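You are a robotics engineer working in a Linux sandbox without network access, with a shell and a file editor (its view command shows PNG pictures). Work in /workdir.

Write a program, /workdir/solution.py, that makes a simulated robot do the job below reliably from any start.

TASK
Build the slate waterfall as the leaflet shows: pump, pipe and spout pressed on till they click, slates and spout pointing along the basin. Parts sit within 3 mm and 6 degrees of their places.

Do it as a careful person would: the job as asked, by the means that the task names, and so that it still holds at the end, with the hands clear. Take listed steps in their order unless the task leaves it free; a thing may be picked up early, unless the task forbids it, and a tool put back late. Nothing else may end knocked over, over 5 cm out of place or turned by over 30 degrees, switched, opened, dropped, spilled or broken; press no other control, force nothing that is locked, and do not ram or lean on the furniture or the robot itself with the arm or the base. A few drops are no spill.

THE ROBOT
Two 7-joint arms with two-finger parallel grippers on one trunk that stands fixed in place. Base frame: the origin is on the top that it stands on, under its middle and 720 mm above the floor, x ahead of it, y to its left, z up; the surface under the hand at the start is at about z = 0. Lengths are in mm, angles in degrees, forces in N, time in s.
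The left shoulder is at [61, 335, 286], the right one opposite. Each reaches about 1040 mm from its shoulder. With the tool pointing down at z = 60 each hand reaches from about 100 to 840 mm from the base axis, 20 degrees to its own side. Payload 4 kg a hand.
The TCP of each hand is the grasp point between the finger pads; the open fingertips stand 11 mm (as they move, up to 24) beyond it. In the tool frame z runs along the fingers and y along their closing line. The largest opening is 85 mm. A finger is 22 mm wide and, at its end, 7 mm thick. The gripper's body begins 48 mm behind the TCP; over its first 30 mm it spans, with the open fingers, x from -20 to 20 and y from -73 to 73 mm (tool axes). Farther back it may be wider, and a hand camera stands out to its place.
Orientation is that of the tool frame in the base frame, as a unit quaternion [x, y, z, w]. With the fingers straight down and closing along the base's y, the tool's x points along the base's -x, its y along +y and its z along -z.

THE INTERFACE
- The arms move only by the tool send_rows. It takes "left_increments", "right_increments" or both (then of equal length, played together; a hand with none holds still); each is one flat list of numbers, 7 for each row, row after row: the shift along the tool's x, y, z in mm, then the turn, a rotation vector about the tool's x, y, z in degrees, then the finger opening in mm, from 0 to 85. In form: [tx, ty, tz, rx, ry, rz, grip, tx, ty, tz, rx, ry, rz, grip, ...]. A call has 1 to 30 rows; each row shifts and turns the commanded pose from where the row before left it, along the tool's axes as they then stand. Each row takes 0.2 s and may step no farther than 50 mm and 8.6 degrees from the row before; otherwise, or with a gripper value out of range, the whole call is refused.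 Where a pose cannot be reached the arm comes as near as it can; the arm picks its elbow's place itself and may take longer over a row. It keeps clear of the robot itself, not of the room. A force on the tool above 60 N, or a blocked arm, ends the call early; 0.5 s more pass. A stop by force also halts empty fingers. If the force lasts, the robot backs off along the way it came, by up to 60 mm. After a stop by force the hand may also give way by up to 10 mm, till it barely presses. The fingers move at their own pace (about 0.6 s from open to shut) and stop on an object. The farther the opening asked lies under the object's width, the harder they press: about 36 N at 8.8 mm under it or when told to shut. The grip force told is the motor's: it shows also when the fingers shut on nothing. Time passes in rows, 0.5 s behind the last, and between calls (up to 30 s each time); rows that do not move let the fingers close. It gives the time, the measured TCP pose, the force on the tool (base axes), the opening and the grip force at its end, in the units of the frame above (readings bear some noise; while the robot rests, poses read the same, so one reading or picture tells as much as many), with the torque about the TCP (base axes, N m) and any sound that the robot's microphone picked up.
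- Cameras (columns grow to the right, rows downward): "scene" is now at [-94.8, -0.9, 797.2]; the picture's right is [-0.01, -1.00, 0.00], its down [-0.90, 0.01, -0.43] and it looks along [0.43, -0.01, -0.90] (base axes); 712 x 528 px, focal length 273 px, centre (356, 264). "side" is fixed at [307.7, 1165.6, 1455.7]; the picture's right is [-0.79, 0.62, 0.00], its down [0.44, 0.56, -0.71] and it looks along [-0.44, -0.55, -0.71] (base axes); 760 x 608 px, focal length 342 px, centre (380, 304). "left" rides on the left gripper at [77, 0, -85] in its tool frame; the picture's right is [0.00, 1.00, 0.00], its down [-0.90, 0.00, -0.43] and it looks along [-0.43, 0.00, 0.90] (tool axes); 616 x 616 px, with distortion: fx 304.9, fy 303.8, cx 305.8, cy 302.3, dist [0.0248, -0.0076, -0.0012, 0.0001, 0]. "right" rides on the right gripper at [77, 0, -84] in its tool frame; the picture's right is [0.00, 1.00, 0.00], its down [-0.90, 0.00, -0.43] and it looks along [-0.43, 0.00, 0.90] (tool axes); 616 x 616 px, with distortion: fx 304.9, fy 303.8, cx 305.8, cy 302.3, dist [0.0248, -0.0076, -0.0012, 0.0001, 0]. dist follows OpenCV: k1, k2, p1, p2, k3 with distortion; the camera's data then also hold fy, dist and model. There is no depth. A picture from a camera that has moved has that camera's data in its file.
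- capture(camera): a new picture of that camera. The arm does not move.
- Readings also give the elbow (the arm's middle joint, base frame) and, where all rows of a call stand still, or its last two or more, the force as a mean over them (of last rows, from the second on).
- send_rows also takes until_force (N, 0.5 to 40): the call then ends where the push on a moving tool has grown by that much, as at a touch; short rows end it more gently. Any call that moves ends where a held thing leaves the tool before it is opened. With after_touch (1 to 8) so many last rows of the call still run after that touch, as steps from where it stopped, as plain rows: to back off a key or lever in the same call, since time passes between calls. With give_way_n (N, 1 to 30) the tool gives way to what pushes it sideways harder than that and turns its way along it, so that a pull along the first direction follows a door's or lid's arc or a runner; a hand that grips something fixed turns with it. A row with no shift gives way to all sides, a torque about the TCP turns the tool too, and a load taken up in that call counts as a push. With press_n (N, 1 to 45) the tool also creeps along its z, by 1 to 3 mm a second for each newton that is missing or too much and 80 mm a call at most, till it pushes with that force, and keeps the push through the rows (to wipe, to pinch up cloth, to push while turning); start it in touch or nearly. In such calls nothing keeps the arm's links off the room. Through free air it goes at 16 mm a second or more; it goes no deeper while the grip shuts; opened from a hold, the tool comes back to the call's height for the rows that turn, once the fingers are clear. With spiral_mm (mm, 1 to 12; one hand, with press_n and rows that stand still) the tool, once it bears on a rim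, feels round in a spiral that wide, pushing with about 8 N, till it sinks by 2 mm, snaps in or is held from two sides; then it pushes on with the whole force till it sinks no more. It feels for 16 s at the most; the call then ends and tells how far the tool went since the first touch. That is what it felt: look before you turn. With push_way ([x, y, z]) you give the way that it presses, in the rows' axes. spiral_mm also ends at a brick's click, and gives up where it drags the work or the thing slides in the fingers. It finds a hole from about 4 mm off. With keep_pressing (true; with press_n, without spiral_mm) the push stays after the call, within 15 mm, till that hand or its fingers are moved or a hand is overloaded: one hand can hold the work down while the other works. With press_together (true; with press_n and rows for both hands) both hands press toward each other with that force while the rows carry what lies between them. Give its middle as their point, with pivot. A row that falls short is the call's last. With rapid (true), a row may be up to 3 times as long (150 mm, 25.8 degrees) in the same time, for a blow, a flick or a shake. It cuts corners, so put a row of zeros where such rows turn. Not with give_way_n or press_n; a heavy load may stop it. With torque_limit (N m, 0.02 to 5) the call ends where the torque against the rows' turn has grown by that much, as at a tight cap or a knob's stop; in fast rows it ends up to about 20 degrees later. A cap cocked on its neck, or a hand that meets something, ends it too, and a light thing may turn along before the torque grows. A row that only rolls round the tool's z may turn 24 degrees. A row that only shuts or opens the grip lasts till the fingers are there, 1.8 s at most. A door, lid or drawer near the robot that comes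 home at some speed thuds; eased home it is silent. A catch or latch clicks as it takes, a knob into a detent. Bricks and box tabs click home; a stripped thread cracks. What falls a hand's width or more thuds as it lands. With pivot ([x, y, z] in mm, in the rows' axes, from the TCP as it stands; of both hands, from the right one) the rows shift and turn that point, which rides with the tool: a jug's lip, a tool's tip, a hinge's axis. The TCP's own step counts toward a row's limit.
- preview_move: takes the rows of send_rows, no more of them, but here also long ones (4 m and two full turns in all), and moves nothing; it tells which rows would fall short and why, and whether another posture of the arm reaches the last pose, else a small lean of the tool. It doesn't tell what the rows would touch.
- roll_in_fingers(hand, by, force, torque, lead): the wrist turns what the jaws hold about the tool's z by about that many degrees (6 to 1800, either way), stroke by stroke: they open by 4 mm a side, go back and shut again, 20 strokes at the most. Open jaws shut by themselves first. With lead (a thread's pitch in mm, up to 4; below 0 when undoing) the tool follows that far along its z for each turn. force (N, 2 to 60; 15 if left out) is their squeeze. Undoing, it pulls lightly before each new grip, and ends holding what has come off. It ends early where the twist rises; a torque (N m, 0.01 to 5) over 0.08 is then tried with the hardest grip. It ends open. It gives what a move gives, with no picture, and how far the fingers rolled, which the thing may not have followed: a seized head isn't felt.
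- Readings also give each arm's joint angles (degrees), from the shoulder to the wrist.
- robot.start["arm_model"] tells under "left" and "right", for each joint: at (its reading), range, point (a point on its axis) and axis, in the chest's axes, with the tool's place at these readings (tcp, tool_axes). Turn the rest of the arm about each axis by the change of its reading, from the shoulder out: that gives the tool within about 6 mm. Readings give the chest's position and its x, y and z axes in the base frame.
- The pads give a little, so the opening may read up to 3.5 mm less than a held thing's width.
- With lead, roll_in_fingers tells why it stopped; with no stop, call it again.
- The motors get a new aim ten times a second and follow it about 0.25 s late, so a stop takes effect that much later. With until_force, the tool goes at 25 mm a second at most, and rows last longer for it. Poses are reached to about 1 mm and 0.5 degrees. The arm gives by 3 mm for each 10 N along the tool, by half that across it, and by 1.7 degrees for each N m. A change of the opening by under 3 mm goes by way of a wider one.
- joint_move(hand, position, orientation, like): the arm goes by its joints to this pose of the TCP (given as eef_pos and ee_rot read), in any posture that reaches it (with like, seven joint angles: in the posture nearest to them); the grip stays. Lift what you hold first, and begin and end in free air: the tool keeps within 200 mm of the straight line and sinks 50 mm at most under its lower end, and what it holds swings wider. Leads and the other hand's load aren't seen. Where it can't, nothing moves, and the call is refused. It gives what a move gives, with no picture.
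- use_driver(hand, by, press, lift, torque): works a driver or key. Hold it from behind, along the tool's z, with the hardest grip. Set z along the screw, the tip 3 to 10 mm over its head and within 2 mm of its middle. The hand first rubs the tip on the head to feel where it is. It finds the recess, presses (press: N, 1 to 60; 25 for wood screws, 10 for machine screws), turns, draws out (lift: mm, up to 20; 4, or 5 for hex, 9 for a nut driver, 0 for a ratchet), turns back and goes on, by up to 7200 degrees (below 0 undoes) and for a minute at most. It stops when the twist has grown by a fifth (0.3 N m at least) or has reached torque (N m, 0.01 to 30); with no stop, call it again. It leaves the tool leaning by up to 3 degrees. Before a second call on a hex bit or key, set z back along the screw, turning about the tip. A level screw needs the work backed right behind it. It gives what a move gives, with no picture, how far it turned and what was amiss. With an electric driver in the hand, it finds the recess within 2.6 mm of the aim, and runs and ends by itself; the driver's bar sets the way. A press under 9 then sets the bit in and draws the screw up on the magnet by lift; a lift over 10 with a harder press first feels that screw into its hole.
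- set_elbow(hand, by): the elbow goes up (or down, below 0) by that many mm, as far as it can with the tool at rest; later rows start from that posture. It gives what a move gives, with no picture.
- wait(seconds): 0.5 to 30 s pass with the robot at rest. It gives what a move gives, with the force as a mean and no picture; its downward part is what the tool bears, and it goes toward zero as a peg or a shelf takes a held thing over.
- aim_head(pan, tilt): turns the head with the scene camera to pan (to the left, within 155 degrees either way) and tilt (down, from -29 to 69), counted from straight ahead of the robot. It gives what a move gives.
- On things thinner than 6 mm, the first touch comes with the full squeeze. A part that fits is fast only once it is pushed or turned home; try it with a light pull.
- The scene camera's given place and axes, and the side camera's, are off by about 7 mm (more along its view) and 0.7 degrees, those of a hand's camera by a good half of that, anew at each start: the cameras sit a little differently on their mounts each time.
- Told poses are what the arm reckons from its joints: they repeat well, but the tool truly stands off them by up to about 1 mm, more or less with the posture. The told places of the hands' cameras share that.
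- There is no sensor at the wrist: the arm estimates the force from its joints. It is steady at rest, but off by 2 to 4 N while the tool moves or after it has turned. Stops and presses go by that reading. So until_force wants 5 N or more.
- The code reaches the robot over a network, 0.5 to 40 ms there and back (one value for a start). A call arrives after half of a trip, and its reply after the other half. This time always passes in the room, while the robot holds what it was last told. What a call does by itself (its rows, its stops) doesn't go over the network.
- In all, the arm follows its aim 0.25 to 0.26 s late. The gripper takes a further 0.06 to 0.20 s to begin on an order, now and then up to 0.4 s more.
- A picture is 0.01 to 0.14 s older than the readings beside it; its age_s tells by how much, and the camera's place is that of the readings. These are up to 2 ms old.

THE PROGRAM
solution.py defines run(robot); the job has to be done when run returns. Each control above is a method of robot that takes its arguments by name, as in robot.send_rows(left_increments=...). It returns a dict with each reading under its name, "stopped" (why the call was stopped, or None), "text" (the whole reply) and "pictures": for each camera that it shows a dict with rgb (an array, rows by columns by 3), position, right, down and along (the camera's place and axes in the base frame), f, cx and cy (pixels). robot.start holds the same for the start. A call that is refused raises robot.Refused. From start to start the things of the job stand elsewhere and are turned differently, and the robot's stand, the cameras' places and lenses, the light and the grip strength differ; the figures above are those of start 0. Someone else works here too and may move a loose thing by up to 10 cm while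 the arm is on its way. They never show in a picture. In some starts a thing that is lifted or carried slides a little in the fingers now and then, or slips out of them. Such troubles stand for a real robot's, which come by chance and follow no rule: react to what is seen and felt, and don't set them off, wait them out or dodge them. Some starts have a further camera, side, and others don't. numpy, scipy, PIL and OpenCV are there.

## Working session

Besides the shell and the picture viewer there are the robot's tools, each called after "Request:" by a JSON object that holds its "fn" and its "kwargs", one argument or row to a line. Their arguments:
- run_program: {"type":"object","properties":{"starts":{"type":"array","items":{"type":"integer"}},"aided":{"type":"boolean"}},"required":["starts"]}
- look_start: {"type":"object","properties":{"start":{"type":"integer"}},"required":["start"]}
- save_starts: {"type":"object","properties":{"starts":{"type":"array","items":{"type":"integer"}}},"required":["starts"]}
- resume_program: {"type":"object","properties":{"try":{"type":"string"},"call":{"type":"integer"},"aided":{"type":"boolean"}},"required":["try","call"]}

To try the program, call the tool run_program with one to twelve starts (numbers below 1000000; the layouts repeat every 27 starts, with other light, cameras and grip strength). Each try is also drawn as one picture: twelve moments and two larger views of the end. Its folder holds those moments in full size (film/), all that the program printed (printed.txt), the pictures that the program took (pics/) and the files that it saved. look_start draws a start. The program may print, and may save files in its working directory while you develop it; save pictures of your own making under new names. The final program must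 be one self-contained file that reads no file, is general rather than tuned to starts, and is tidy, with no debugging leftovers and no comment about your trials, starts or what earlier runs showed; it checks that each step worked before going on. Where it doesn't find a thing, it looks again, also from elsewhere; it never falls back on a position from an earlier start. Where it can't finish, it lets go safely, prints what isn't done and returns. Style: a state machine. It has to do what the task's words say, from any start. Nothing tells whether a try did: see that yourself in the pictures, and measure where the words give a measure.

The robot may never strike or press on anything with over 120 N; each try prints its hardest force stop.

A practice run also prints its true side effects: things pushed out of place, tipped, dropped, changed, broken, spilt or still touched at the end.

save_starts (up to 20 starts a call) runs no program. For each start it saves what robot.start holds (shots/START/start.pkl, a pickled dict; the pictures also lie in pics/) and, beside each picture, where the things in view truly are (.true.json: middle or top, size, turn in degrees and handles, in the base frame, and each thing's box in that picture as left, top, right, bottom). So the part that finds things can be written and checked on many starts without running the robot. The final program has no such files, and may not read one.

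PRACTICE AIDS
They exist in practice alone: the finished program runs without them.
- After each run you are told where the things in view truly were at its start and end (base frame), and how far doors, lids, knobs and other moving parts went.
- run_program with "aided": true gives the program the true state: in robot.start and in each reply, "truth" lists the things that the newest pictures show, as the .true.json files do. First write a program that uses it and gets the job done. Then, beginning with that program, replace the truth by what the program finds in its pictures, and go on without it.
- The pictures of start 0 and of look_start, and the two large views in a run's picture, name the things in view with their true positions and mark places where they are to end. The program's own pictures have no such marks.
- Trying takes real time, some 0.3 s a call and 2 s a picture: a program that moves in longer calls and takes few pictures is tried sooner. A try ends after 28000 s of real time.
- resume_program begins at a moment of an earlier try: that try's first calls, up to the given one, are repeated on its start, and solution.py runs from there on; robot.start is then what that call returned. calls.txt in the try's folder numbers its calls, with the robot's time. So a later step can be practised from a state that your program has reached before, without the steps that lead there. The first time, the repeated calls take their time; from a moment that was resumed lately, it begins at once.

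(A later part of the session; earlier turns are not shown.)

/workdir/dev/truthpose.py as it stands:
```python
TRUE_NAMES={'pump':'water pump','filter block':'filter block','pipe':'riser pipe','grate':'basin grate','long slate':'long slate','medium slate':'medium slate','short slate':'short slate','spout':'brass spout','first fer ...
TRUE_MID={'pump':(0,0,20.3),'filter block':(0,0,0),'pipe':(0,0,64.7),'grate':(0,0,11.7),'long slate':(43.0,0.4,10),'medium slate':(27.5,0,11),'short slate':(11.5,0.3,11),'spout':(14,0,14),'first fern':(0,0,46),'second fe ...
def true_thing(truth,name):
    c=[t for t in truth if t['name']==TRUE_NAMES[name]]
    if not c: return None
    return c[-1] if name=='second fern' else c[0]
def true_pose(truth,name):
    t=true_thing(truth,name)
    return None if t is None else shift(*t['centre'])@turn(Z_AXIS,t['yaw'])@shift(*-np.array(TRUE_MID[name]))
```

```bash
cd /workdir; cat src/00_head.py src/25_parts.py; cat dev/ed.py; cat dev/mc.py
```

```text
"""Builds the slate waterfall of the leaflet with a two-armed robot.

The state machine is `Builder`, at the end of the file. It finds the board and the basin, calibrates the hand cameras
on the basin, and then takes each part of the leaflet through LOCATE, PLAN, PICK, CARRY, AIM, LOWER, PRESS, RELEASE
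and VERIFY. A step that does not work out leads to RECOVER.

Lengths are in mm, angles in degrees, poses are 4 x 4 matrices in the robot's base frame.
"""
import itertools
import re
from copy import copy
from dataclasses import dataclass, field, replace
from enum import Enum, auto
from functools import cache, cached_property

import cv2
import numpy as np
from scipy import ndimage
from scipy.optimize import least_squares
from scipy.sparse.csgraph import dijkstra
from scipy.spatial import ConvexHull
from scipy.spatial.transform import Rotation

HANDS = ("left", "right")
X_AXIS, Y_AXIS, Z_AXIS = np.eye(3)


class State(Enum):
    CLEAR_VIEW = auto()
    FIND_BENCH = auto()
    SURVEY = auto()
    CHOOSE = auto()
    LOCATE = auto()
    PLAN = auto()
    SHOVE = auto()
    DRAG = auto()
    PICK = auto()
    CARRY = auto()
    AIM = auto()
    LOWER = auto()
    PRESS = auto()
    RELEASE = auto()
    VERIFY = auto()
    SET_DOWN = auto()
    FIND_BASIN = auto()
    PRESS_AGAIN = auto()
    REVIEW = auto()
    RECOVER = auto()
    WIND_UP = auto()
    DONE = auto()


# ---------------------------------------------------------------- the kit

@dataclass(eq=False)
class Grip:
    tool: np.ndarray            # the tool's pose in the part's frame
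    width: float
    cost: float
    fits: bool                  # whether the part can be fitted with it, not merely moved


@dataclass(eq=False)
class Part:
    name: str
    shape: Shape
    boxes: list                 # lowest and highest corners of the boxes that enclose it
    seat: np.ndarray = None     # its place in the basin's frame
    entry: float = 0.0          # the height over its seat at which it meets what guides it
    grips: list = field(default_factory=list)
    twins: tuple = (np.eye(4),)  # the turns about its upright axis that leave it looking the same
    sides: tuple = ()           # the directions, other than down, of the faces that it can rest on
    clicks: bool = False
    reversible: bool = False    # whether it looks the same upside down
    rolls: bool = False         # whether it has a heading, but is round where the fingers hold it
    guide: "Part" = None        # the part that it goes on or in, if not the basin
    pose: np.ndarray = None     # where it was last seen
    fitted: bool = False
    setbacks: int = 0
    failed_grasps: list = field(default_factory=list)

    @property
    def round(self):
        return len(self.twins) > 4

    @property
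    def middle(self):
        return carry(self.pose, self.shape.middle)

    @property
    def threads(self):
        """Whether it slides down the pipe."""
        return self.entry > 30

    @property
    def mouth(self):
        """Where it meets its guide, in the basin's frame."""
        return np.array([PIPE_X, PIPE_Y, PIPE_TOP]) if self.threads else carry(self.seat, (0, 0, self.entry))

    @property
    def hover(self):
        """The height over its seat at which it is clear of its guide and of the basin's rim."""
        return max(self.entry, RIM - self.seat[2, 3]) + 18

    @cached_property
    def possible_grips(self):
        """The grips that leave the part itself clear of the hand, the cheapest first."""
        boxes = Boxes([(np.eye(4), *box) for box in self.boxes])
        clear = [grip for grip in self.grips if boxes.clearance(*placed_balls([grip.tool], hand_balls(grip.width + 10))) > 0]
        return sorted(clear, key=lambda grip: grip.cost)

    @cached_property
    def box_corners(self):
        return np.vstack([block(*np.ravel(box, "F")) for box in self.boxes])

    def lying_at(self, pose):
        """The same part as if it were elsewhere."""
        double = copy(self)
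        double.pose, double.failed_grasps = pose, []
        return double

    def obstacles(self):
        return [(self.pose, low, high) for low, high in self.boxes]

    def balls(self):
        """Balls over the surface of its boxes."""
        balls = []
        for low, high in self.boxes:
            spans = [np.linspace(a + 2, b - 2, int((b - a) / 18) + 2) for a, b in zip(low, high)]
            balls += grid(*spans, 2.5)
        return np.array(balls)

    def nearest_twin(self, pose, wanted):
        """The pose that looks like the given one and is turned most nearly as the wanted one."""
        if self.round:
            return pose @ turn(Z_AXIS, heading(pose[:3, :3].T @ wanted[:3, 0]))
        return min((pose @ twin for twin in self.twins), key=lambda twin: gap(twin, wanted)[1])

    def misplacement(self, pose, wanted):
        """How far its middle is from where the wanted pose puts it, and by what angle it is turned from that."""
        middle = shift(*self.shape.middle)
        return gap(self.nearest_twin(pose, wanted) @ middle, wanted @ middle)


def grid(xs, ys, zs, radius):
    return [(x, y, z, radius) for x in xs for y in ys for z in zs]


def spins(count):
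    return tuple(turn(Z_AXIS, 360 * i / count) for i in range(count))


def grips(point, width, depths, headings=(0,), cost=0.0, fitting_lean=-1, most_lean=170, sideways=(0,)):
    """Grips that lean about their closing line, with the fingertips beyond the point by one of the depths."""
    return [Grip(shift(*point) @ turn(Z_AXIS, angle) @ turn(Y_AXIS, lean) @ TOOL_DOWN @ shift(side, 0, depth - fingertip(width)),
                 width, cost + min((lean / 30) ** 2, 2 + abs(lean) / 50) + 1.5 * rank + abs(side) / 4, abs(lean) <= fitting_lean)
            for angle in headings for lean in range(-most_lean, most_lean + 1, 10) for rank, depth in enumerate(depths)
            for side in sideways]


PIPE_X, PIPE_Y = -55.0, 18.0
FLOOR, LEDGE, RIM, PLINTH, PIPE_TOP = 8.0, 48.0, 56.0, 71.0, 165.0
POT_HOLES = ((-58.0, -40.0), (62.0, -40.0))


def make_basin():
    walls = [((-98, 66.5, 0), (98, 73, RIM)), ((-98, -73, 0), (98, -66.5, RIM)), ((96.5, -68, 0), (103, 68, RIM)),
             ((-103, -68, 0), (-96.5, 68, RIM)), ((-97, -67, 0), (97, 67, FLOOR - 0.2))]
    ledges = [((-103, 61, 0), (103, 73, LEDGE)), ((-103, -73, 0), (103, -61, LEDGE)),
              ((91, -73, 0), (103, 73, LEDGE)), ((-103, -73, 0), (-91, 73, LEDGE))]
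    pockets = [(-84.7, -78.7, -6.5, 42.5), (-31.3, -24.6, -6.5, 42.5), (0.6, 6.6, -6.5, 42.5), (-84.7, -24.6, -6.5, 0.3),
               (-84.7, -24.6, 35.7, 42.5), (-24.6, 6.6, -6.5, -0.6), (-24.6, 6.6, 36.6, 42.5)]
    solids = [(block(*np.ravel(wall, "F")), "basin") for wall in walls]
    solids += [(block(*bar, FLOOR, 16), "slate") for bar in pockets]
    shape = Shape(solids, spacing=3.5, creases_above=50, sharp=lambda x, y, z: (z > RIM - 1) | ((abs(x) < 90) & (abs(y) < 60)))
    return Part("basin", shape, walls + ledges + [((-85, -7, 0), (7, 43, 16))], np.eye(4), fitted=True)


def make_pump():
    shape = Shape([(block(-23, 23, -17, 17, 0, 28, bevel=1.2), "pump"), (lathe((4, 28), (4, 38), (3.3, 40.4)), "pump")])
    holds = (grips((0, 0, 20), 34, (8, 5), fitting_lean=60) + grips((0, 0, 20), 34, (3,), cost=2, sideways=(-16, 0, 16))
             + grips((0, 0, 18), 46, (6, 0), (90,), 0.5, sideways=(-12, 0, 12))
             + grips((0, 0, 35), 8, (5, 2), range(0, 180, 15), 3, most_lean=50, sideways=(-6, 0, 6)))
    return Part("pump", shape, [((-23, -17, 0), (23, 17, 28)), ((-4, -4, 28), (4, 4, 40))], shift(PIPE_X, PIPE_Y, FLOOR),
                8, holds, spins(2), (X_AXIS, -X_AXIS, Y_AXIS, -Y_AXIS), clicks=True)


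def make_filter():
    shape = Shape([(block(-12, 12, -18, 18, -17, 17, bevel=0.6), "filter")])
    holds = (grips((0, 0, 7), 36, (10, 6), fitting_lean=60) + grips((0, 0, 0), 36, (5, -3), sideways=(-9, 0, 9))
             + grips((0, 0, 0), 24, (4, -4), (90,), sideways=(-12, 0, 12)))
    return Part("filter block", shape, [((-12, -18, -17), (12, 18, 17))], shift(-12, PIPE_Y, FLOOR + 17), 8, holds,
                (*spins(2), turn(X_AXIS, 180), turn(Y_AXIS, 180)), (X_AXIS, Y_AXIS), reversible=True)


def make_pipe():
    shape = Shape([(lathe((6.9, 0), (6.9, 129.5)), "pipe")], marks=[ring(4.4, 129.5)])
    return Part("pipe", shape, [((-7, -7, 0), (7, 7, 129))], shift(PIPE_X, PIPE_Y, FLOOR + 28), 12.5,
                grips((0, 0, 100), 14, (17, 2, -3), fitting_lean=80, most_lean=80), spins(24), clicks=True, reversible=True)


def make_grate():
    slots = [(x, -40) for x in range(-29, 35, 9)] + [(x, y) for x in range(45, 91, 9) for y in (0, 24, 48)]
    marks = [oblong(x - 2, x + 2, y - 9, y + 9, 5) for x, y in slots] + [ring(9, 23, PIPE_X, PIPE_Y)]
    holes = [(ring(16.5, z, x, y), face) for x, y in POT_HOLES for z, face in ((5, Z_AXIS), (0, -Z_AXIS))]
    boxes = [((-96, -66, 0), (96, 66, 5)), ((-72, 1, 5), (38, 35, 23))]
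    shape = Shape([(block(*np.ravel(box, "F")), "grate") for box in boxes], holes, marks, spacing=4.5)
    return Part("grate", shape, boxes, shift(z=LEDGE), PIPE_TOP - LEDGE,
                grips((-4, PIPE_Y, 17), 34, (9.5, 6, 2), fitting_lean=60, most_lean=60))


def make_slate(name, outline, width, thickness, wedge_end, level):
    top = np.c_[outline, np.full(len(outline), thickness)]
    bend = (12 + wedge_end) / 2
    wedge = [(12, -1.3), (bend, -4.5), (wedge_end, -5.5), (wedge_end, 5.5), (bend, 4.5), (12, 1.3)]
    marks = [ring(8, thickness), np.c_[wedge, np.full(6, thickness)]]
    waist = (top + 0.7 * unit(top - top.mean(axis=0))) * [1, 1, 0.5]
    shape = Shape([(np.vstack([top, waist, top * [1, 1, 0]]), "slate")], marks=marks, creases_above=1)
    point = (shape.middle[0] - 3, 0, thickness / 2 + 1)
    holds = grips(point, width, (7.5, 4, 0), fitting_lean=60) + grips(point, width, (6, 0), (0, 180), sideways=(-14, 0, 14))
    if np.ptp(top[:, 0]) < 72:
        holds += grips(shape.middle, 69.5, (6, 1), (97, -83), 2, most_lean=60)
    return Part(name, shape, [(shape.corners.min(axis=0), shape.corners.max(axis=0))], shift(PIPE_X, PIPE_Y, level),
                PIPE_TOP - level, holds, sides=(-X_AXIS,))


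def make_spout():
    shape = Shape([(lathe((11, 0), (11, 26), (9, 28)), "brass"), (rod((0, 0, 20.3), (28, 0, 20.3), 4.1), "brass"),
                   (rod((26.4, 0, 21.8), (36.2, 0, 12.8), 4.1), "brass")], spacing=1.5)
    flats = np.arange(11.25, 360, 22.5)
    # It is fitted only with its nozzle toward the hand's camera, which then shows how it points.
    holds = (grips((0, 0, 16), 22, (11, 5), flats[[7, 8]], fitting_lean=60) + grips((0, 0, 16), 22, (11, 5), flats[[0, 15]])
             + grips((0, 0, 16), 22, (8,), flats[[6, 9]], 1, fitting_lean=60, most_lean=60, sideways=(-4, 4))
             + grips((0, 0, 16), 22, (7, 0), flats, 1.5, most_lean=60, sideways=(-6, 0, 6))
             + grips((27, 0, 20), 8, (7, 4), (0, 180), 3, most_lean=60)
             + grips((14, 0, 15), 50, (8,), (-90, 90), 4, most_lean=30))
    holds += [replace(grip, tool=shift(z=14) @ turn(X_AXIS, 90) @ grip.tool)
              for grip in grips((0, 0, 0), 28, (6, 1), (0, 180), sideways=(-5, 0, 5))]
    backs = tuple(turn(Z_AXIS, angle)[:3, 0] for angle in flats[[7, 8]])
    return Part("spout", shape, [((-11, -11, 0), (11, 11, 28)), ((11, -4, 10), (39, 4, 25))],
                shift(PIPE_X, PIPE_Y, PIPE_TOP - 12), 12, holds, sides=backs, clicks=True, rolls=True)


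def make_fern(name, hole):
    fronds = np.vstack([ring(radius, z, sides=8) for radius, z in ((8, 50), (16, 72), (7, 91))])
    shape = Shape([(lathe((12.3, 0), (16.2, 25.5)), "pot"), (lathe((19.4, 25.5), (19.4, 40)), "pot"), (fronds, "leaf")],
                  marks=[ring(17, 40)], sharp=lambda x, y, z: z < 41)
    boxes = [((-size, -size, low), (size, size, high))
             for size, low, high in ((14, 0, 25), (18, 25, 40), (14, 40, 78), (6, 78, 91))]
    holds = (grips((0, 0, 33), 39, (7, 4), fitting_lean=70, most_lean=120)
             + grips((0, 0, 5), 29, (7, 3), cost=2, sideways=(-6, 0, 6)))
    return Part(name, shape, boxes, shift(*hole, 27), 26, holds, spins(24), (unit((1, 0, -0.28)),))


def make_kit():
    """The parts in the order of the leaflet."""
    long_outline = [(-21.7, 8.5), (-21.1, -11.7), (-11.7, -26.5), (31.6, -27.3), (80.1, -26.7), (107.8, -10.4), (108.1, 6.4),
                    (89.1, 24.2), (49.6, 27.7), (-10, 27)]
    medium_outline = [(-21.6, 8.5), (-21, -11.5), (-11.3, -22.7), (23.2, -24.2), (55.7, -23.7), (72.4, -10.6), (76.9, 4.3),
                      (61.5, 20.9), (34, 24.4), (-10, 23.7)]
    short_outline = [(-23, 8.9), (-20.6, -11.4), (-11.4, -20.2), (13.4, -20.7), (32.5, -20.4), (40.9, -10.7), (45.4, 4.2),
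                     (36, 17.8), (20.2, 21.9), (-10, 20.9)]
    pump, pipe, grate = make_pump(), make_pipe(), make_grate()
    stack = [make_slate("long slate", long_outline, 56, 20, 108, PLINTH),
             make_slate("medium slate", medium_outline, 50, 22, 74, PLINTH + 20),
             make_slate("short slate", short_outline, 44, 22, 42, PLINTH + 42), make_spout()]
    ferns = [make_fern("first fern", POT_HOLES[0]), make_fern("second fern", POT_HOLES[1])]
    for guide, parts in ((pump, [pipe]), (pipe, [grate, *stack]), (grate, ferns)):
        for part in parts:
            part.guide = guide
    return [pump, make_filter(), pipe, grate, *stack, *ferns]


# The board's frame has its origin in the middle of its top, x toward the pot rack and y toward the wall.
BOARD = ((-425, -140, -10), (425, 140, 0))
RACK = ((351, -90, 0), (399, 50, 22))
SUPPORTS = (BOARD,
            ((-473, -430, -60), (474, 375, -10)),        # bench
            ((-2000, -278, 112), (-474, 380, 151)),      # top of the counter beside the bench
            ((474, -1000, -60), (2000, 380, 30)))        # table beside the bench
SURROUNDINGS = (RACK,
                ((282, 82, 0), (294, 94, 13)),           # peg for the spout
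                ((-394, -79, 0), (-386, -71, 30)),       # peg for the pipe
                ((-365, 168, -10), (-135, 375, 62)),     # cloth behind the board
                ((-535, 70, 560), (370, 380, 660)),      # shelf over the bench
                ((450, 190, 540), (2000, 380, 1100)),    # shelf over the table
                ((-2000, 370, -700), (2000, 600, 2000)),  # wall
                ((-2000, -260, -700), (-495, 380, 112)),  # frame of the counter
                ((-2000, -278, 150), (-555, 380, 220)),  # what stands on the counter
                ((700, -200, 30), (2000, 380, 250)))     # what stands on the table
BOARD_SHAPE = Shape([(block(*np.ravel(BOARD, "F")), "board")], spacing=8, creases_above=-1, sharp=lambda x, y, z: z > -1)
RACK_SHAPE = Shape([(block(*np.ravel(RACK, "F")), "rack")])
LEAFLET_ZONE = (shift(0, 156, -10) @ turn(X_AXIS, -30), (-135, 0, 0), (415, 200, 310))

# In the base frame: the robot's trunk, and all that lies outside its own space while the room is not yet known.
TRUNK = (np.eye(4), (-110, -55, 0), (55, 55, 900))
UNKNOWN_ROOM = [(np.eye(4), low, high) for low, high in (
    ((150, -900, -100), (900, 900, 150)), ((370, -900, 560), (900, 900, 900)),
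    ((230, 410, 520), (900, 900, 900)), ((230, -900, 520), (900, -410, 900)),
    ((-900, 530, 500), (230, 900, 900)), ((-900, -900, 500), (230, -530, 900)))]


def furniture(board, padding=0):
    boxes = [(board, *box) for box in SUPPORTS + SURROUNDINGS] + [(board @ LEAFLET_ZONE[0], *LEAFLET_ZONE[1:])]
    return [(*box, padding) for box in boxes]


import glob
def sub(prefix,old,new,count=1):
    p=glob.glob(f'/workdir/src/{prefix}*.py')[0]; s=open(p).read()
    assert old in s,(prefix,old[:70])
    assert count!=1 or s.count(old)==1,('many',prefix,old[:70])
    open(p,'w').write(s.replace(old,new))
def cut(prefix,start,end,new):
    """replace from `start` up to (not including) `end` (None: to the end of the file)"""
    p=glob.glob(f'/workdir/src/{prefix}*.py')[0]; s=open(p).read()
    assert s.count(start)==1,(prefix,start,s.count(start)); i=s.index(start); j=len(s) if end is None else s.index(end,i+1)
    open(p,'w').write(s[:i]+new+s[j:])
from layouts import *
from scipy.optimize import minimize
def surface(p):
    pts=[]
    for c,_ in p.shape.solids:
        h=ConvexHull(c); w=np.random.default_rng(0).dirichlet([.5]*3,60)
        for s in h.simplices:
            tri=c[s]; pts.append(tri); 
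            if length(np.cross(tri[1]-tri[0],tri[2]-tri[0]))>60: pts.append(w@tri)
    return np.vstack(pts)
def rest(cell,p,pose):
    pts=surface(p); boxes=[(cell.board,*b) for b in SUPPORTS[:2]]; com=np.array(p.shape.middle)*[1,1,.7]
    def at(x):
        q=about(carry(pose,com),twist([0,0,0,x[0],x[1],0]))@pose; w=carry(q,pts)
        return shift(z=(np.maximum(top_of(boxes,w),cell.board[2,3]-10)-w[:,2]).max())@q
    r=minimize(lambda x:carry(at(x),com)[2],[0,0],method='Nelder-Mead',options=dict(initial_simplex=[[0,0],[3,0],[0,3]],xatol=.2,fatol=.01))
    return at(r.x if length(r.x)>2 else (0,0))
def chain(B,cell,p):
    s=''
    for _ in range(6):
        pl=B.planner.best_plan(p)
        if pl is None: return s+'FAIL'
        T=pl.transfer; q=pl.part; s+=f"{pl.state.name[0]}{'' if q is p else q.name[:3]}:{T.arm.name[0]}{pl.cost:.0f}w{T.width:.0f}h{heading(T.tool[:3,0]):.0f} "
        if not pl.places: return s
        q.pose=rest(cell,q,pl.places[place_options(cell.space(T.arm,q),q,pl.places,LIFT,[T])[1][0].argmin()])
    return s+'FAIL-LOOP'
if __name__=='__main__':
  for seed in map(int,sys.argv[1:]):
    rng=np.random.default_rng(seed); n=rng.integers(27); k=rng.choice([0,0,1,1,3,4,5,6,7,8,9]); B,cell=setup(n,k); p=cell.kit[k]; t=time.time(); clutter=B.planner.clutter(p); old=p.pose
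    for _ in range(300):
        d=rng.uniform(-100,100,2); q=shift(*d)@about(p.middle,turn(Z_AXIS,rng.uniform(0,360) if k!=3 else rng.uniform(-30,30)))@levelled(old,p.shape.middle)
        loc=carry(inverse(cell.board)@q,p.shape.middle)
        if length(d)>100 or abs(loc[0])>460 or not -250<loc[1]<135: continue
        if clutter.clearance(*placed_balls([cell.on_floor(p,q)],p.balls()))[0]>2: p.pose=rest(cell,p,q); break
    loc=carry(inverse(cell.board),p.middle); d=f'{seed} L{n} {p.name} {loc[:2].round()} yaw {heading((inverse(cell.board)@p.pose)[:3,0]):.0f} tilt {tilt(p.pose):.0f}:'
    print(d,chain(B,cell,p),f'[{time.time()-t:.0f}s]',flush=True)
```

```bash
cd /workdir; cat src/50_arm.py
```

```text
# ---------------------------------------------------------------- moving an arm

class Setback(Exception):
    """A step did not work out; the state machine takes stock and tries again."""


class Arm:
    """One arm: its readings, straight moves, planned moves and pictures."""

    def __init__(self, name, robot, readings):
        self.name, self.robot, self.readings = name, robot, readings
        chest = shift(*readings["chest position"])
        chest[:3, :3] = np.array(readings["chest axes"]).T
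        self.chain = Chain(readings["arm_model"][name], chest)
        self.mount = Mount()
        self.camera = inverse(self.pose) @ View(readings["pictures"][name], self.mount).told
        self.aim = self.pose        # the pose that it was last told to take
        self.rest = self.joints     # the posture that it waits in while the other arm works
        self.trail = []             # the postures that it lately came through
        self.refusals = []          # the postures halfway along the moves that the robot would not make
        self.stops = []             # the postures on the moves in which something was in its way
        self.clicks = 0             # the joints that were heard to snap shut, less those that came apart
        self.opening = 85.0
        self.load = None            # the part in the fingers
        self.hold = None            # its fit in the tool frame
        self.held_width = 0.0

    def reading(self, key):
        return np.array(self.readings[f"{self.name}_{key}"], float)

    @property
    def pose(self):
        pose = shift(*self.reading("eef_pos"))
        pose[:3, :3] = Rotation.from_quat(self.reading("ee_rot")).as_matrix()
        return pose

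    @property
    def joints(self):
        return self.reading("joint angles")

    @property
    def width(self):
        return float(self.reading("width"))

    @property
    def resting(self):
        return max(gap(*self.chain.forward([self.joints, self.rest])[0])) < 15

    def balls(self):
        """Balls that fill the hand and what it holds."""
        if self.load is None:
            return hand_balls(self.opening)
        load = self.load.balls()
        return np.vstack([hand_balls(self.width), np.c_[carry(self.hold.pose, load[:, :3]), load[:, 3]]])

    def column(self, margin=0):
        shoulder = self.chain.shoulder
        return [beam(shoulder * [1, 1, 0], shoulder, 49 + margin), beam(shoulder, shoulder, 72 + margin)]

    def body(self):
        """The arm at rest, as an obstacle for the other one."""
        tools, points, _ = self.chain.forward(self.rest)
        links = [beam(points[0, a], points[0, b], radius) for a, b, radius in ((1, 3, 60), (3, 3, 85), (3, 5, 60), (5, 6, 60))]
        return self.column(12) + links + [(tools[0], (-60, -80, -180), (105, 80, 25))]

    def waiting_posture(self, swing_out, reach, height):
        """The posture with the hand down, that far from the shoulder and swung outward by that angle."""
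        x, y, _ = self.chain.shoulder
        pose = shift(x, y, height) @ turn(Z_AXIS, np.sign(y) * swing_out) @ shift(reach) @ turn(Z_AXIS, 180) @ TOOL_DOWN
        return self.chain.postures([pose])[0][0]

    @cached_property
    def ring_road(self):
        return np.array([self.waiting_posture(angle, reach, height) for angle in range(-75, 76, 25)
                         for reach, height in ((230, 230), (260, 310), (370, 215))])

    def solids(self):
        """The corners of convex pieces that hide from another camera what the arm hides."""
        tools, points, _ = self.chain.forward(self.joints)
        joints = [self.chain.shoulder * [1, 1, 0], *points[0, [1, 3, 5]], carry(tools[0], (0, 0, -110))]
        links = [np.vstack([a + 52 * SIGHT_LINES, b + 52 * SIGHT_LINES]) for a, b in zip(joints, joints[1:])]
        return links + [carry(tools[0], piece) for piece in (*hand_solids(self.width), block(30, 100, -50, 50, -180, -85))]

    def picture(self):
        """A picture from the hand, whose camera is taken to ride exactly with the tool."""
        view = View(self.robot.capture(camera=self.name)["pictures"][self.name], self.mount)
        view.told[:3, 3] = self.pose[:3, 3] - view.told[:3, :3] @ inverse(self.camera)[:3, 3]
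        view.cover([carry(self.pose, piece) for piece in hand_solids(self.width)])
        return view

    def note(self, reply):
        self.readings.update(reply)
        if reply["stopped"] or max(gap(self.aim, self.pose)) > 8:
            self.aim = self.pose
        for line in reply["text"].splitlines():
            if line.startswith("heard:"):
                self.clicks += len(re.findall("snap|click", line)) - line.count("pop")
        if self.load is not None:
            self.load.pose = self.pose @ self.hold.pose
            if self.width < self.held_width - 7:
                part, self.load = self.load, None
                self.set_fingers(self.held_width + RELEASE)
                raise Setback(f"the {part.name} slipped out of the fingers")
        return reply

    def holding_at(self, pose):
        """The tool's pose that puts the load at the given one."""
        return pose @ inverse(self.hold.pose)

    def play(self, steps, **options):
        """Moves the aim by the steps, each a pose in the tool frame, till something stops the arm."""
        for first in range(0, len(steps), 30):
            rows = []
            for step in steps[first:first + 30]:
                rows += [*step[:3, 3].tolist(), *turn_vector(step).tolist(), self.opening]
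                self.aim = self.aim @ step
            reply = self.note(self.robot.send_rows(**{f"{self.name}_increments": rows}, **options))
            if reply["stopped"]:
                break
        return reply

    def slide(self, target, pace=25.0, **options):
        """Moves in a straight line, by `pace` mm a row at the most."""
        distance, angle = gap(self.aim, target)
        count = int(max(distance / pace, angle / 6)) + 1
        poses = [between(self.aim, target, i / count) for i in range(count + 1)]
        return self.play([inverse(a) @ b for a, b in zip(poses, poses[1:])], **options)

    def draw_in(self, reach):
        """Moves the hand level toward the shoulder, till it is within that reach of it or has come 100 mm."""
        outward = (self.pose[:3, 3] - self.chain.shoulder) * [1, 1, 0]
        self.slide(shift(*-unit(outward) * np.clip(length(outward) - reach, 0, 100)) @ self.pose)

    def shy_from(self, boxes):
        """Moves the hand a short way level, if that lets the arm raise its elbow clear of the boxes."""
        steps = np.vstack([ring(radius, 0, sides=12) for radius in (0, 25, 50, 75)])
        tools = [shift(*step) @ self.pose for step in steps]
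        joints, reached = self.chain.postures(tools)
        room = Boxes(boxes).clearance(*arm_balls(*self.chain.forward(joints)[1:]), 25)
        self.slide(tools[np.argmax(room - length(steps) / 5 - 100 * ~reached)], 15)

    def raise_elbow(self):
        self.note(self.robot.set_elbow(hand=self.name, by=300))
        self.rest = self.joints

    def push_down(self, force):
        self.play([np.eye(4)] * 3, press_n=force, push_way=(-self.pose[2, :3]).tolist())
        self.aim = self.pose

    def set_fingers(self, opening):
        self.opening = float(np.clip(opening, 0, 85))
        return self.play([np.eye(4)])

    def swing_to(self, joints):
        tool = self.chain.forward(joints)[0][0]
        self.trail = [*self.trail[-11:], self.joints]
        reply = self.robot.joint_move(hand=self.name, position=tool[:3, 3].tolist(), like=joints.tolist(),
                                      orientation=Rotation.from_matrix(tool[:3, :3]).as_quat().tolist())
        self.aim = tool
        return self.note(reply)


class Space:
    """What one arm has to keep clear of, and the postures and routes that do so."""

    def __init__(self, arm, robot_boxes, boxes):
        self.arm, self.chain = arm, arm.chain
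        self.robot, self.surroundings = Boxes(robot_boxes), Boxes(boxes)
        self.for_hand = Boxes(robot_boxes + boxes + arm.column())

    def hand_room(self, tools, balls):
        return self.for_hand.clearance(*placed_balls(tools, balls))

    def track_room(self, tracks, balls):
        """The hand's least clearance along each track, from whose last pose but one the search goes outward."""
        room = np.full(len(tracks), np.inf)
        for tools in np.roll(tracks.swapaxes(0, 1), 2, axis=0):
            open_ = room > -3
            room[open_] = np.minimum(room[open_], self.hand_room(tools[open_], balls))
        return room

    def link_rooms(self, joints, balls):
        """Clearance of the links from the surroundings, and of the links and the hand from the robot itself."""
        tools, points, axes = self.chain.forward(joints)
        centres, radii = placed_balls(tools, balls)
        shoulder, upper = points[:, None, 1], points[:, None, 3] - points[:, None, 1]
        share = np.clip(np.sum((centres - shoulder) * upper, axis=2) / np.sum(upper * upper, axis=2), 0, 1)
        own = (length(centres - shoulder - share[..., None] * upper) - radii - 75).min(axis=1)
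        links = arm_balls(points, axes)
        return np.c_[self.surroundings.clearance(*links), np.minimum(self.robot.clearance(*links), own)]

    def rooms(self, joints, balls):
        return np.c_[self.hand_room(self.chain.forward(joints)[0], balls), self.link_rooms(joints, balls)]

    def room(self, joints, balls):
        return self.rooms(joints, balls).min(axis=1)

    def reach(self, tracks, balls):
        """For each track of tool poses: the posture to begin it in, and the strain of following it."""
        tracks = np.asarray(tracks)
        first, strain = np.zeros((len(tracks), 7)), np.full(len(tracks), np.inf)
        for elbow_turn, bend in ((0, 60), (0, -40), (35, 60), (-35, 60)):
            open_ = np.flatnonzero(np.isinf(strain))
            if not len(open_):
                break
            joints, good = self.chain.postures(tracks[open_, 0], elbow_turn, bend)
            first[open_], worst = joints, np.zeros(len(open_))
            for k in range(tracks.shape[1]):
                before = joints
                joints, reached = self.chain.solve(tracks[open_, k], before, rounds=10)
                room = self.link_rooms(joints, balls).min(axis=1)
                slack = np.minimum(joints - self.chain.low, self.chain.high - joints).min(axis=1)
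                good &= reached & (room > 4) & (np.abs(joints - before).max(axis=1) < 40) & (joints[:, 3] > 14)
                worst = np.maximum(worst, np.clip(1 - slack / 8, 0, 1) + np.clip(1 - room / 20, 0, 1)
                                   + np.clip(2 - joints[:, 3] / 20, 0, 2) + np.clip(1 - np.abs(joints[:, 5]) / 15, 0, 1))
            strain[open_[good]] = worst[good] + abs(elbow_turn) / 70
        return first, strain

    def allows_slide(self, target):
        """Whether the arm can take the tool straight to the target, with its links clear and no joint whipping round."""
        joints, balls = self.arm.joints[None], hand_balls(60)
        needed = np.minimum(self.link_rooms(joints, balls), 4) - 6
        for share in np.linspace(0.125, 1, 8):
            before = joints
            joints, reached = self.chain.solve([between(self.arm.pose, target, share)], before, rounds=10)
            if not reached[0] or np.abs(joints - before).max() > 20 or np.any(self.link_rooms(joints, balls) < needed):
                return False
        return True

    def route(self, goal, balls, margin):
        """The postures to pass through on the way to the goal, or None."""
        start = self.arm.joints
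        end_rooms = np.minimum(self.rooms([start, goal], balls) - 1.5, margin)
        end_points = self.chain.places([start, goal])
        barred = self.arm.refusals + [stop for stop in self.arm.stops if np.abs(stop - [start, goal]).max(axis=1).min() > 12]

        def clear(joints):
            away = length(self.chain.places(joints)[:, None] - end_points)
            needed = np.minimum((end_rooms + 0.15 * away[..., None]).min(axis=1), margin)
            return np.all(self.rooms(joints, balls) >= needed, axis=1)

        def passable(a, b):
            joints = np.linspace(a, b, int(np.abs(b - a) @ [12, 12, 9, 9, 5, 6, 2] / 25) + 3)
            tried = any(np.abs(joints - posture).max(axis=1).min() < 10 for posture in barred)
            return not tried and clear(joints[1::8]).all() and clear(joints).all()

        if passable(start, goal):
            return self.legs(start, goal)
        nodes = self.waypoints(start, goal)
        nodes = np.vstack([start, goal, nodes[clear(nodes)]])
        points = self.chain.places(nodes)
        costs = np.abs(nodes[:, None] - nodes).max(axis=2) + length(points[:, None] - points) / 8 + 25
        passed = set()
        for failures in range(600):
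            previous = dijkstra(costs, indices=1, return_predecessors=True)[1]
            if previous[0] < 0:
                break
            path = [0]
            while path[-1] != 1:
                path.append(previous[path[-1]])
            for a, b in itertools.pairwise(path):
                if (a, b) not in passed and not passable(nodes[a], nodes[b]):
                    # Legs that run close beside a barred one are tried later.
                    near_a, near_b = (np.exp(-(length(points - points[end]) / 90) ** 2) for end in (a, b))
                    costs += (4 + failures / 4) * (np.outer(near_a, near_b) + np.outer(near_b, near_a))
                    costs[a, b] = costs[b, a] = np.inf
                    break
                passed.add((a, b))
            else:
                return [posture for a, b in itertools.pairwise(path) for posture in self.legs(nodes[a], nodes[b])]
        return None

    def legs(self, a, b):
        """Splits a move of the joints till in each piece the tool keeps near the straight line and turns the short way."""
        tools = self.chain.forward(np.linspace(a, b, 15))[0]
        points, turned = tools[:, :3, 3], sum(gap(*pair)[1] for pair in itertools.pairwise(tools))
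        stray = length(points - np.linspace(points[0], points[-1], 15)).max()
        if stray < 75 and turned < 120 and points[:, 2].min() > points[[0, -1], 2].min() - 35:
            return [b]
        return self.legs(a, (a + b) / 2) + self.legs((a + b) / 2, b)

    def waypoints(self, start, goal):
        """Postures above the ends and along the way between them, some close around the shoulder, and the way it came."""
        seeds, targets = [], []
        for share in (0, 0.25, 0.5, 0.75, 1):
            joints = start + share * (goal - start)
            tool = self.chain.forward(joints)[0][0]
            sideways = [(0, 0), (70, 0), (-70, 0), (0, 70), (0, -70), (-150, 0)]
            moved = [shift(x, y, rise) @ tool for rise in (-40, 0, 35, 75, 120, 170) for x, y in sideways]
            targets += moved + [tool @ shift(z=-back) for back in (40, 100)]
            seeds += [joints] * (len(targets) - len(seeds))
        around = self.arm.ring_road.copy()
        around[:, 6] = (start[6] + goal[6]) / 2
        return np.vstack([self.chain.solve(targets, seeds, rounds=12)[0], around, *self.arm.trail])
```

```bash
cd /workdir; sed -n 104,128p runs/029_start1051/calls.txt | tr '\n' ';'; python3 -c "
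import cv2,numpy as np
fs=['139','142','145','150']
ims=[cv2.imread(f'runs/029_start1051/pics/{f}_left.png') for f in fs]
for i,f in zip(ims,fs): cv2.putText(i,f,(10,30),0,1,(0,255,255),2)
cv2.imwrite('/tmp/a.png',cv2.resize(np.hstack(ims),None,fx=.7,fy=.7,interpolation=cv2.INTER_AREA))
"; sed -n 95,161p src/40_kin.py; cat dev/par.sh; cat dev/layouts.py
```

```text
104 243.0 s joint_move;105 243.0 s capture;106 245.9 s joint_move;107 248.7 s joint_move;108 252.5 s joint_move;109 256.5 s joint_move;110 259.3 s joint_move;111 262.1 s joint_move;112 264.9 s joint_move;113 264.9 s capture;114 267.3 s joint_move;115 267.3 s capture;116 270.0 s send_rows;117 273.1 s joint_move;118 273.1 s capture;119 274.0 s send_rows;120 276.2 s send_rows;121 277.8 s send_rows;122 279.3 s send_rows;123 279.3 s capture;124 280.7 s send_rows;125 281.9 s send_rows;126 284.2 s send_rows;127 285.8 s joint_move;128 285.8 s capture;
def top_of(boxes, points):
    """The height of the highest of the upright boxes under or over each point."""
    top = np.full(points.shape[:-1], -1000.0)
    for pose, low, high in boxes:
        local = carry(inverse(pose), points)[..., :2]
        within = np.all((local >= low[:2]) & (local <= high[:2]), axis=-1)
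        top[within] = np.maximum(top[within], pose[2, 3] + high[2])
    return top


def fingertip(opening):
    """How far the fingertips stand beyond the grasp point."""
    return float(np.sqrt(57.15 ** 2 - (opening / 2 - 5.3) ** 2) - 32.4)


@cache
def hand_balls(opening):
    """Balls (x, y, z, radius) that fill the gripper and its camera, in the tool frame."""
    tip, inner = fingertip(opening), opening / 2
    finger = (grid((-9, -4.5, 0, 4.5, 9), (inner + 1.5, inner + 6), (tip - 1.5,), 1.5)
              + grid((-7.3, 0, 7.3), (inner + 3.7,), tip - np.arange(6, 36, 7), 3.7)
              + grid((-3.5, 3.5), (inner + 9,), tip - np.arange(12, 40, 8), 4.5))
    for y, z in np.linspace((inner + 12, tip - 47), (16, -80), 4):
        finger += grid((-11, 0, 11), (y,), (z,), 8.5)
    for y, z in np.linspace((inner + 24, tip - 52), (56 + opening / 10, -63 - 0.29 * opening), 4):
        finger += grid((-6, 6), (y,), (z,), 8.5)
    finger = np.array(finger + grid((0,), (40,), (-82,), 14))
    body = (grid((-8, 8), (-10, 10), (-59, -76), 12) + grid((-22, 22), (-18, 18), (-97,), 15)
            + grid((0,), (0,), (-118, -140), 40) + grid((-45,), (-8, 8), (-96, -112), 16)
            + grid((53,), (0,), (-110,), 17) + grid((81,), (-8, 8), (-99,), 19) + grid((58,), (-26, 0, 26), (-155,), 27))
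    return np.vstack([finger, finger * [1, -1, 1, 1], body])


def hand_solids(opening):
    """The corners of the convex pieces of the gripper that its own camera sees, in the tool frame."""
    tip, inner = fingertip(opening), opening / 2
    knuckle = block(-19, 19, inner + 3, inner + 33, tip - 58, tip - 42)
    finger = [block(-11, 11, inner, inner + 8, tip - 38, tip), block(-8, 8, inner + 2, inner + 14, tip - 45, tip - 6),
              np.vstack([knuckle, block(-14, 14, inner + 2, inner + 20, tip - 45, tip - 37), block(-20, 20, 6, 75, -85, -75)])]
    palm = np.vstack([oblong(-15, 15, -22, 22, -48), oblong(-32, 32, -35, 35, -84)])
    return finger + [piece * [1, -1, 1] for piece in finger] + [palm]


def placed_balls(poses, balls):
    poses = np.asarray(poses)
    return balls[:, :3] @ poses[:, :3, :3].transpose(0, 2, 1) + poses[:, None, :3, 3], balls[:, 3]


def arm_balls(points, axes):
    """Centres and radii of balls that fill the links between the given joints."""
    centres, radii = [], []
    for a, b, shares, radius in ((1, 3, np.linspace(0.2, 0.88, 6), 54), (3, 5, np.linspace(0.17, 0.85, 5), 52),
                                 (5, 6, np.linspace(0.25, 1, 4), 42)):
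        centres += [points[:, a] + share * (points[:, b] - points[:, a]) for share in shares]
        radii += [radius] * len(shares)
    for joint, offset, radius in ((3, 30, 56), (5, 20, 45)):
        centres += [points[:, joint] + side * offset * axes[:, joint] for side in (-1, 1)]
        radii += [radius] * 2
    return np.stack(centres, axis=1), np.array(radii, float)


def beam(start, end, radius):
    """The obstacle made of all that is within the radius of the line from start to end."""
    return shift(*start) @ swing(Z_AXIS, end - start + 1e-6), (0, 0, 0), (0, 0, length(end - start)), radius


export OMP_NUM_THREADS=1 OPENBLAS_NUM_THREADS=1; f=$1; shift; printf '%s\n' "$@" | xargs -P2 -n1 python3 $f
from common import *
if 'sol' not in sys.modules: load_src()
S=sys.modules['sol']; from sol import *
exec(open('/workdir/dev/truthpose.py').read())
np.set_printoptions(suppress=True,precision=1)
def layout(n):
    T=[]
    for f in glob.glob(f'/workdir/shots/{n}/pics/*.true.json')+[g for k in range(n+27,300,27) for g in glob.glob(f'/workdir/shots/{k}/pics/*.true.json')]:
        for t in json.load(open(f))['things']:
            if 'centre' in t and not any(u['name']==t['name'] and u['centre']==t['centre'] for u in T): T.append(t)
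    basin=true_pose(T,'basin'); basin=shift(710,-347,-30)@turn(Z_AXIS,180) if basin is None else basin; board=basin@shift(85,0,0); P={'basin':basin}
    solid=Boxes([(board,np.add(lo,(0,0,-100)),hi) for lo,hi in SUPPORTS])
    for p in make_kit():
        t=true_thing(T,p.name)
        if t is None or (p.name=='second fern' and t is true_thing(T,'first fern')): P[p.name]=None; continue
        pose=true_pose(T,p.name)
        if t['tilt']:
            c=[]
            for a in range(0,360,5):
                R=turn((np.cos(np.radians(a)),np.sin(np.radians(a)),0),t['tilt']); R=turn(Z_AXIS,t['yaw']-heading(R[:3,0]))@R if not p.round and t['tilt']<80 else R@turn(Z_AXIS,a-90)
                q=shift(*t['centre'])@R@shift(*-np.array(TRUE_MID[p.name])); cl=solid.clearance(carry(q,p.shape.points),0)
                out=(np.array(t['centre'])-board[:3,3])@board[:3,:3]; out=board[:3,0]*np.sign(out[0]) if abs(out[0])-425>abs(out[1])-140 else board[:3,1]*np.sign(out[1])
                c.append((abs(cl)*.3-unit(q[:3,2]*[1,1,0])@out*3,a,q))
            pose=min(c)[2]
        P[p.name]=pose
    return board,P
def setup(n,upto=None):
    st=pickle.load(open(f'/workdir/shots/{n}/start.pkl','rb')); B=Builder(types.SimpleNamespace(start=st)); cell=B.cell
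    cell.board,P=layout(n); cell.surveyed=True
    for p in cell.kit+[cell.basin]: p.pose=P[p.name]
    for a in cell.arms:
        a.rest=a.waiting_posture(0,220,220); a.mount.calibrated=length(a.chain.shoulder-cell.basin.middle)<850
    for a in cell.arms:
        if all(b.mount.calibrated for b in cell.arms): cell.make_room(a)
        cell.readings[a.name+'_joint angles']=a.rest
    for p in cell.kit[:upto or 0]: p.fitted=True
    cell.move_basin(cell.basin.pose)
    return B,cell
```

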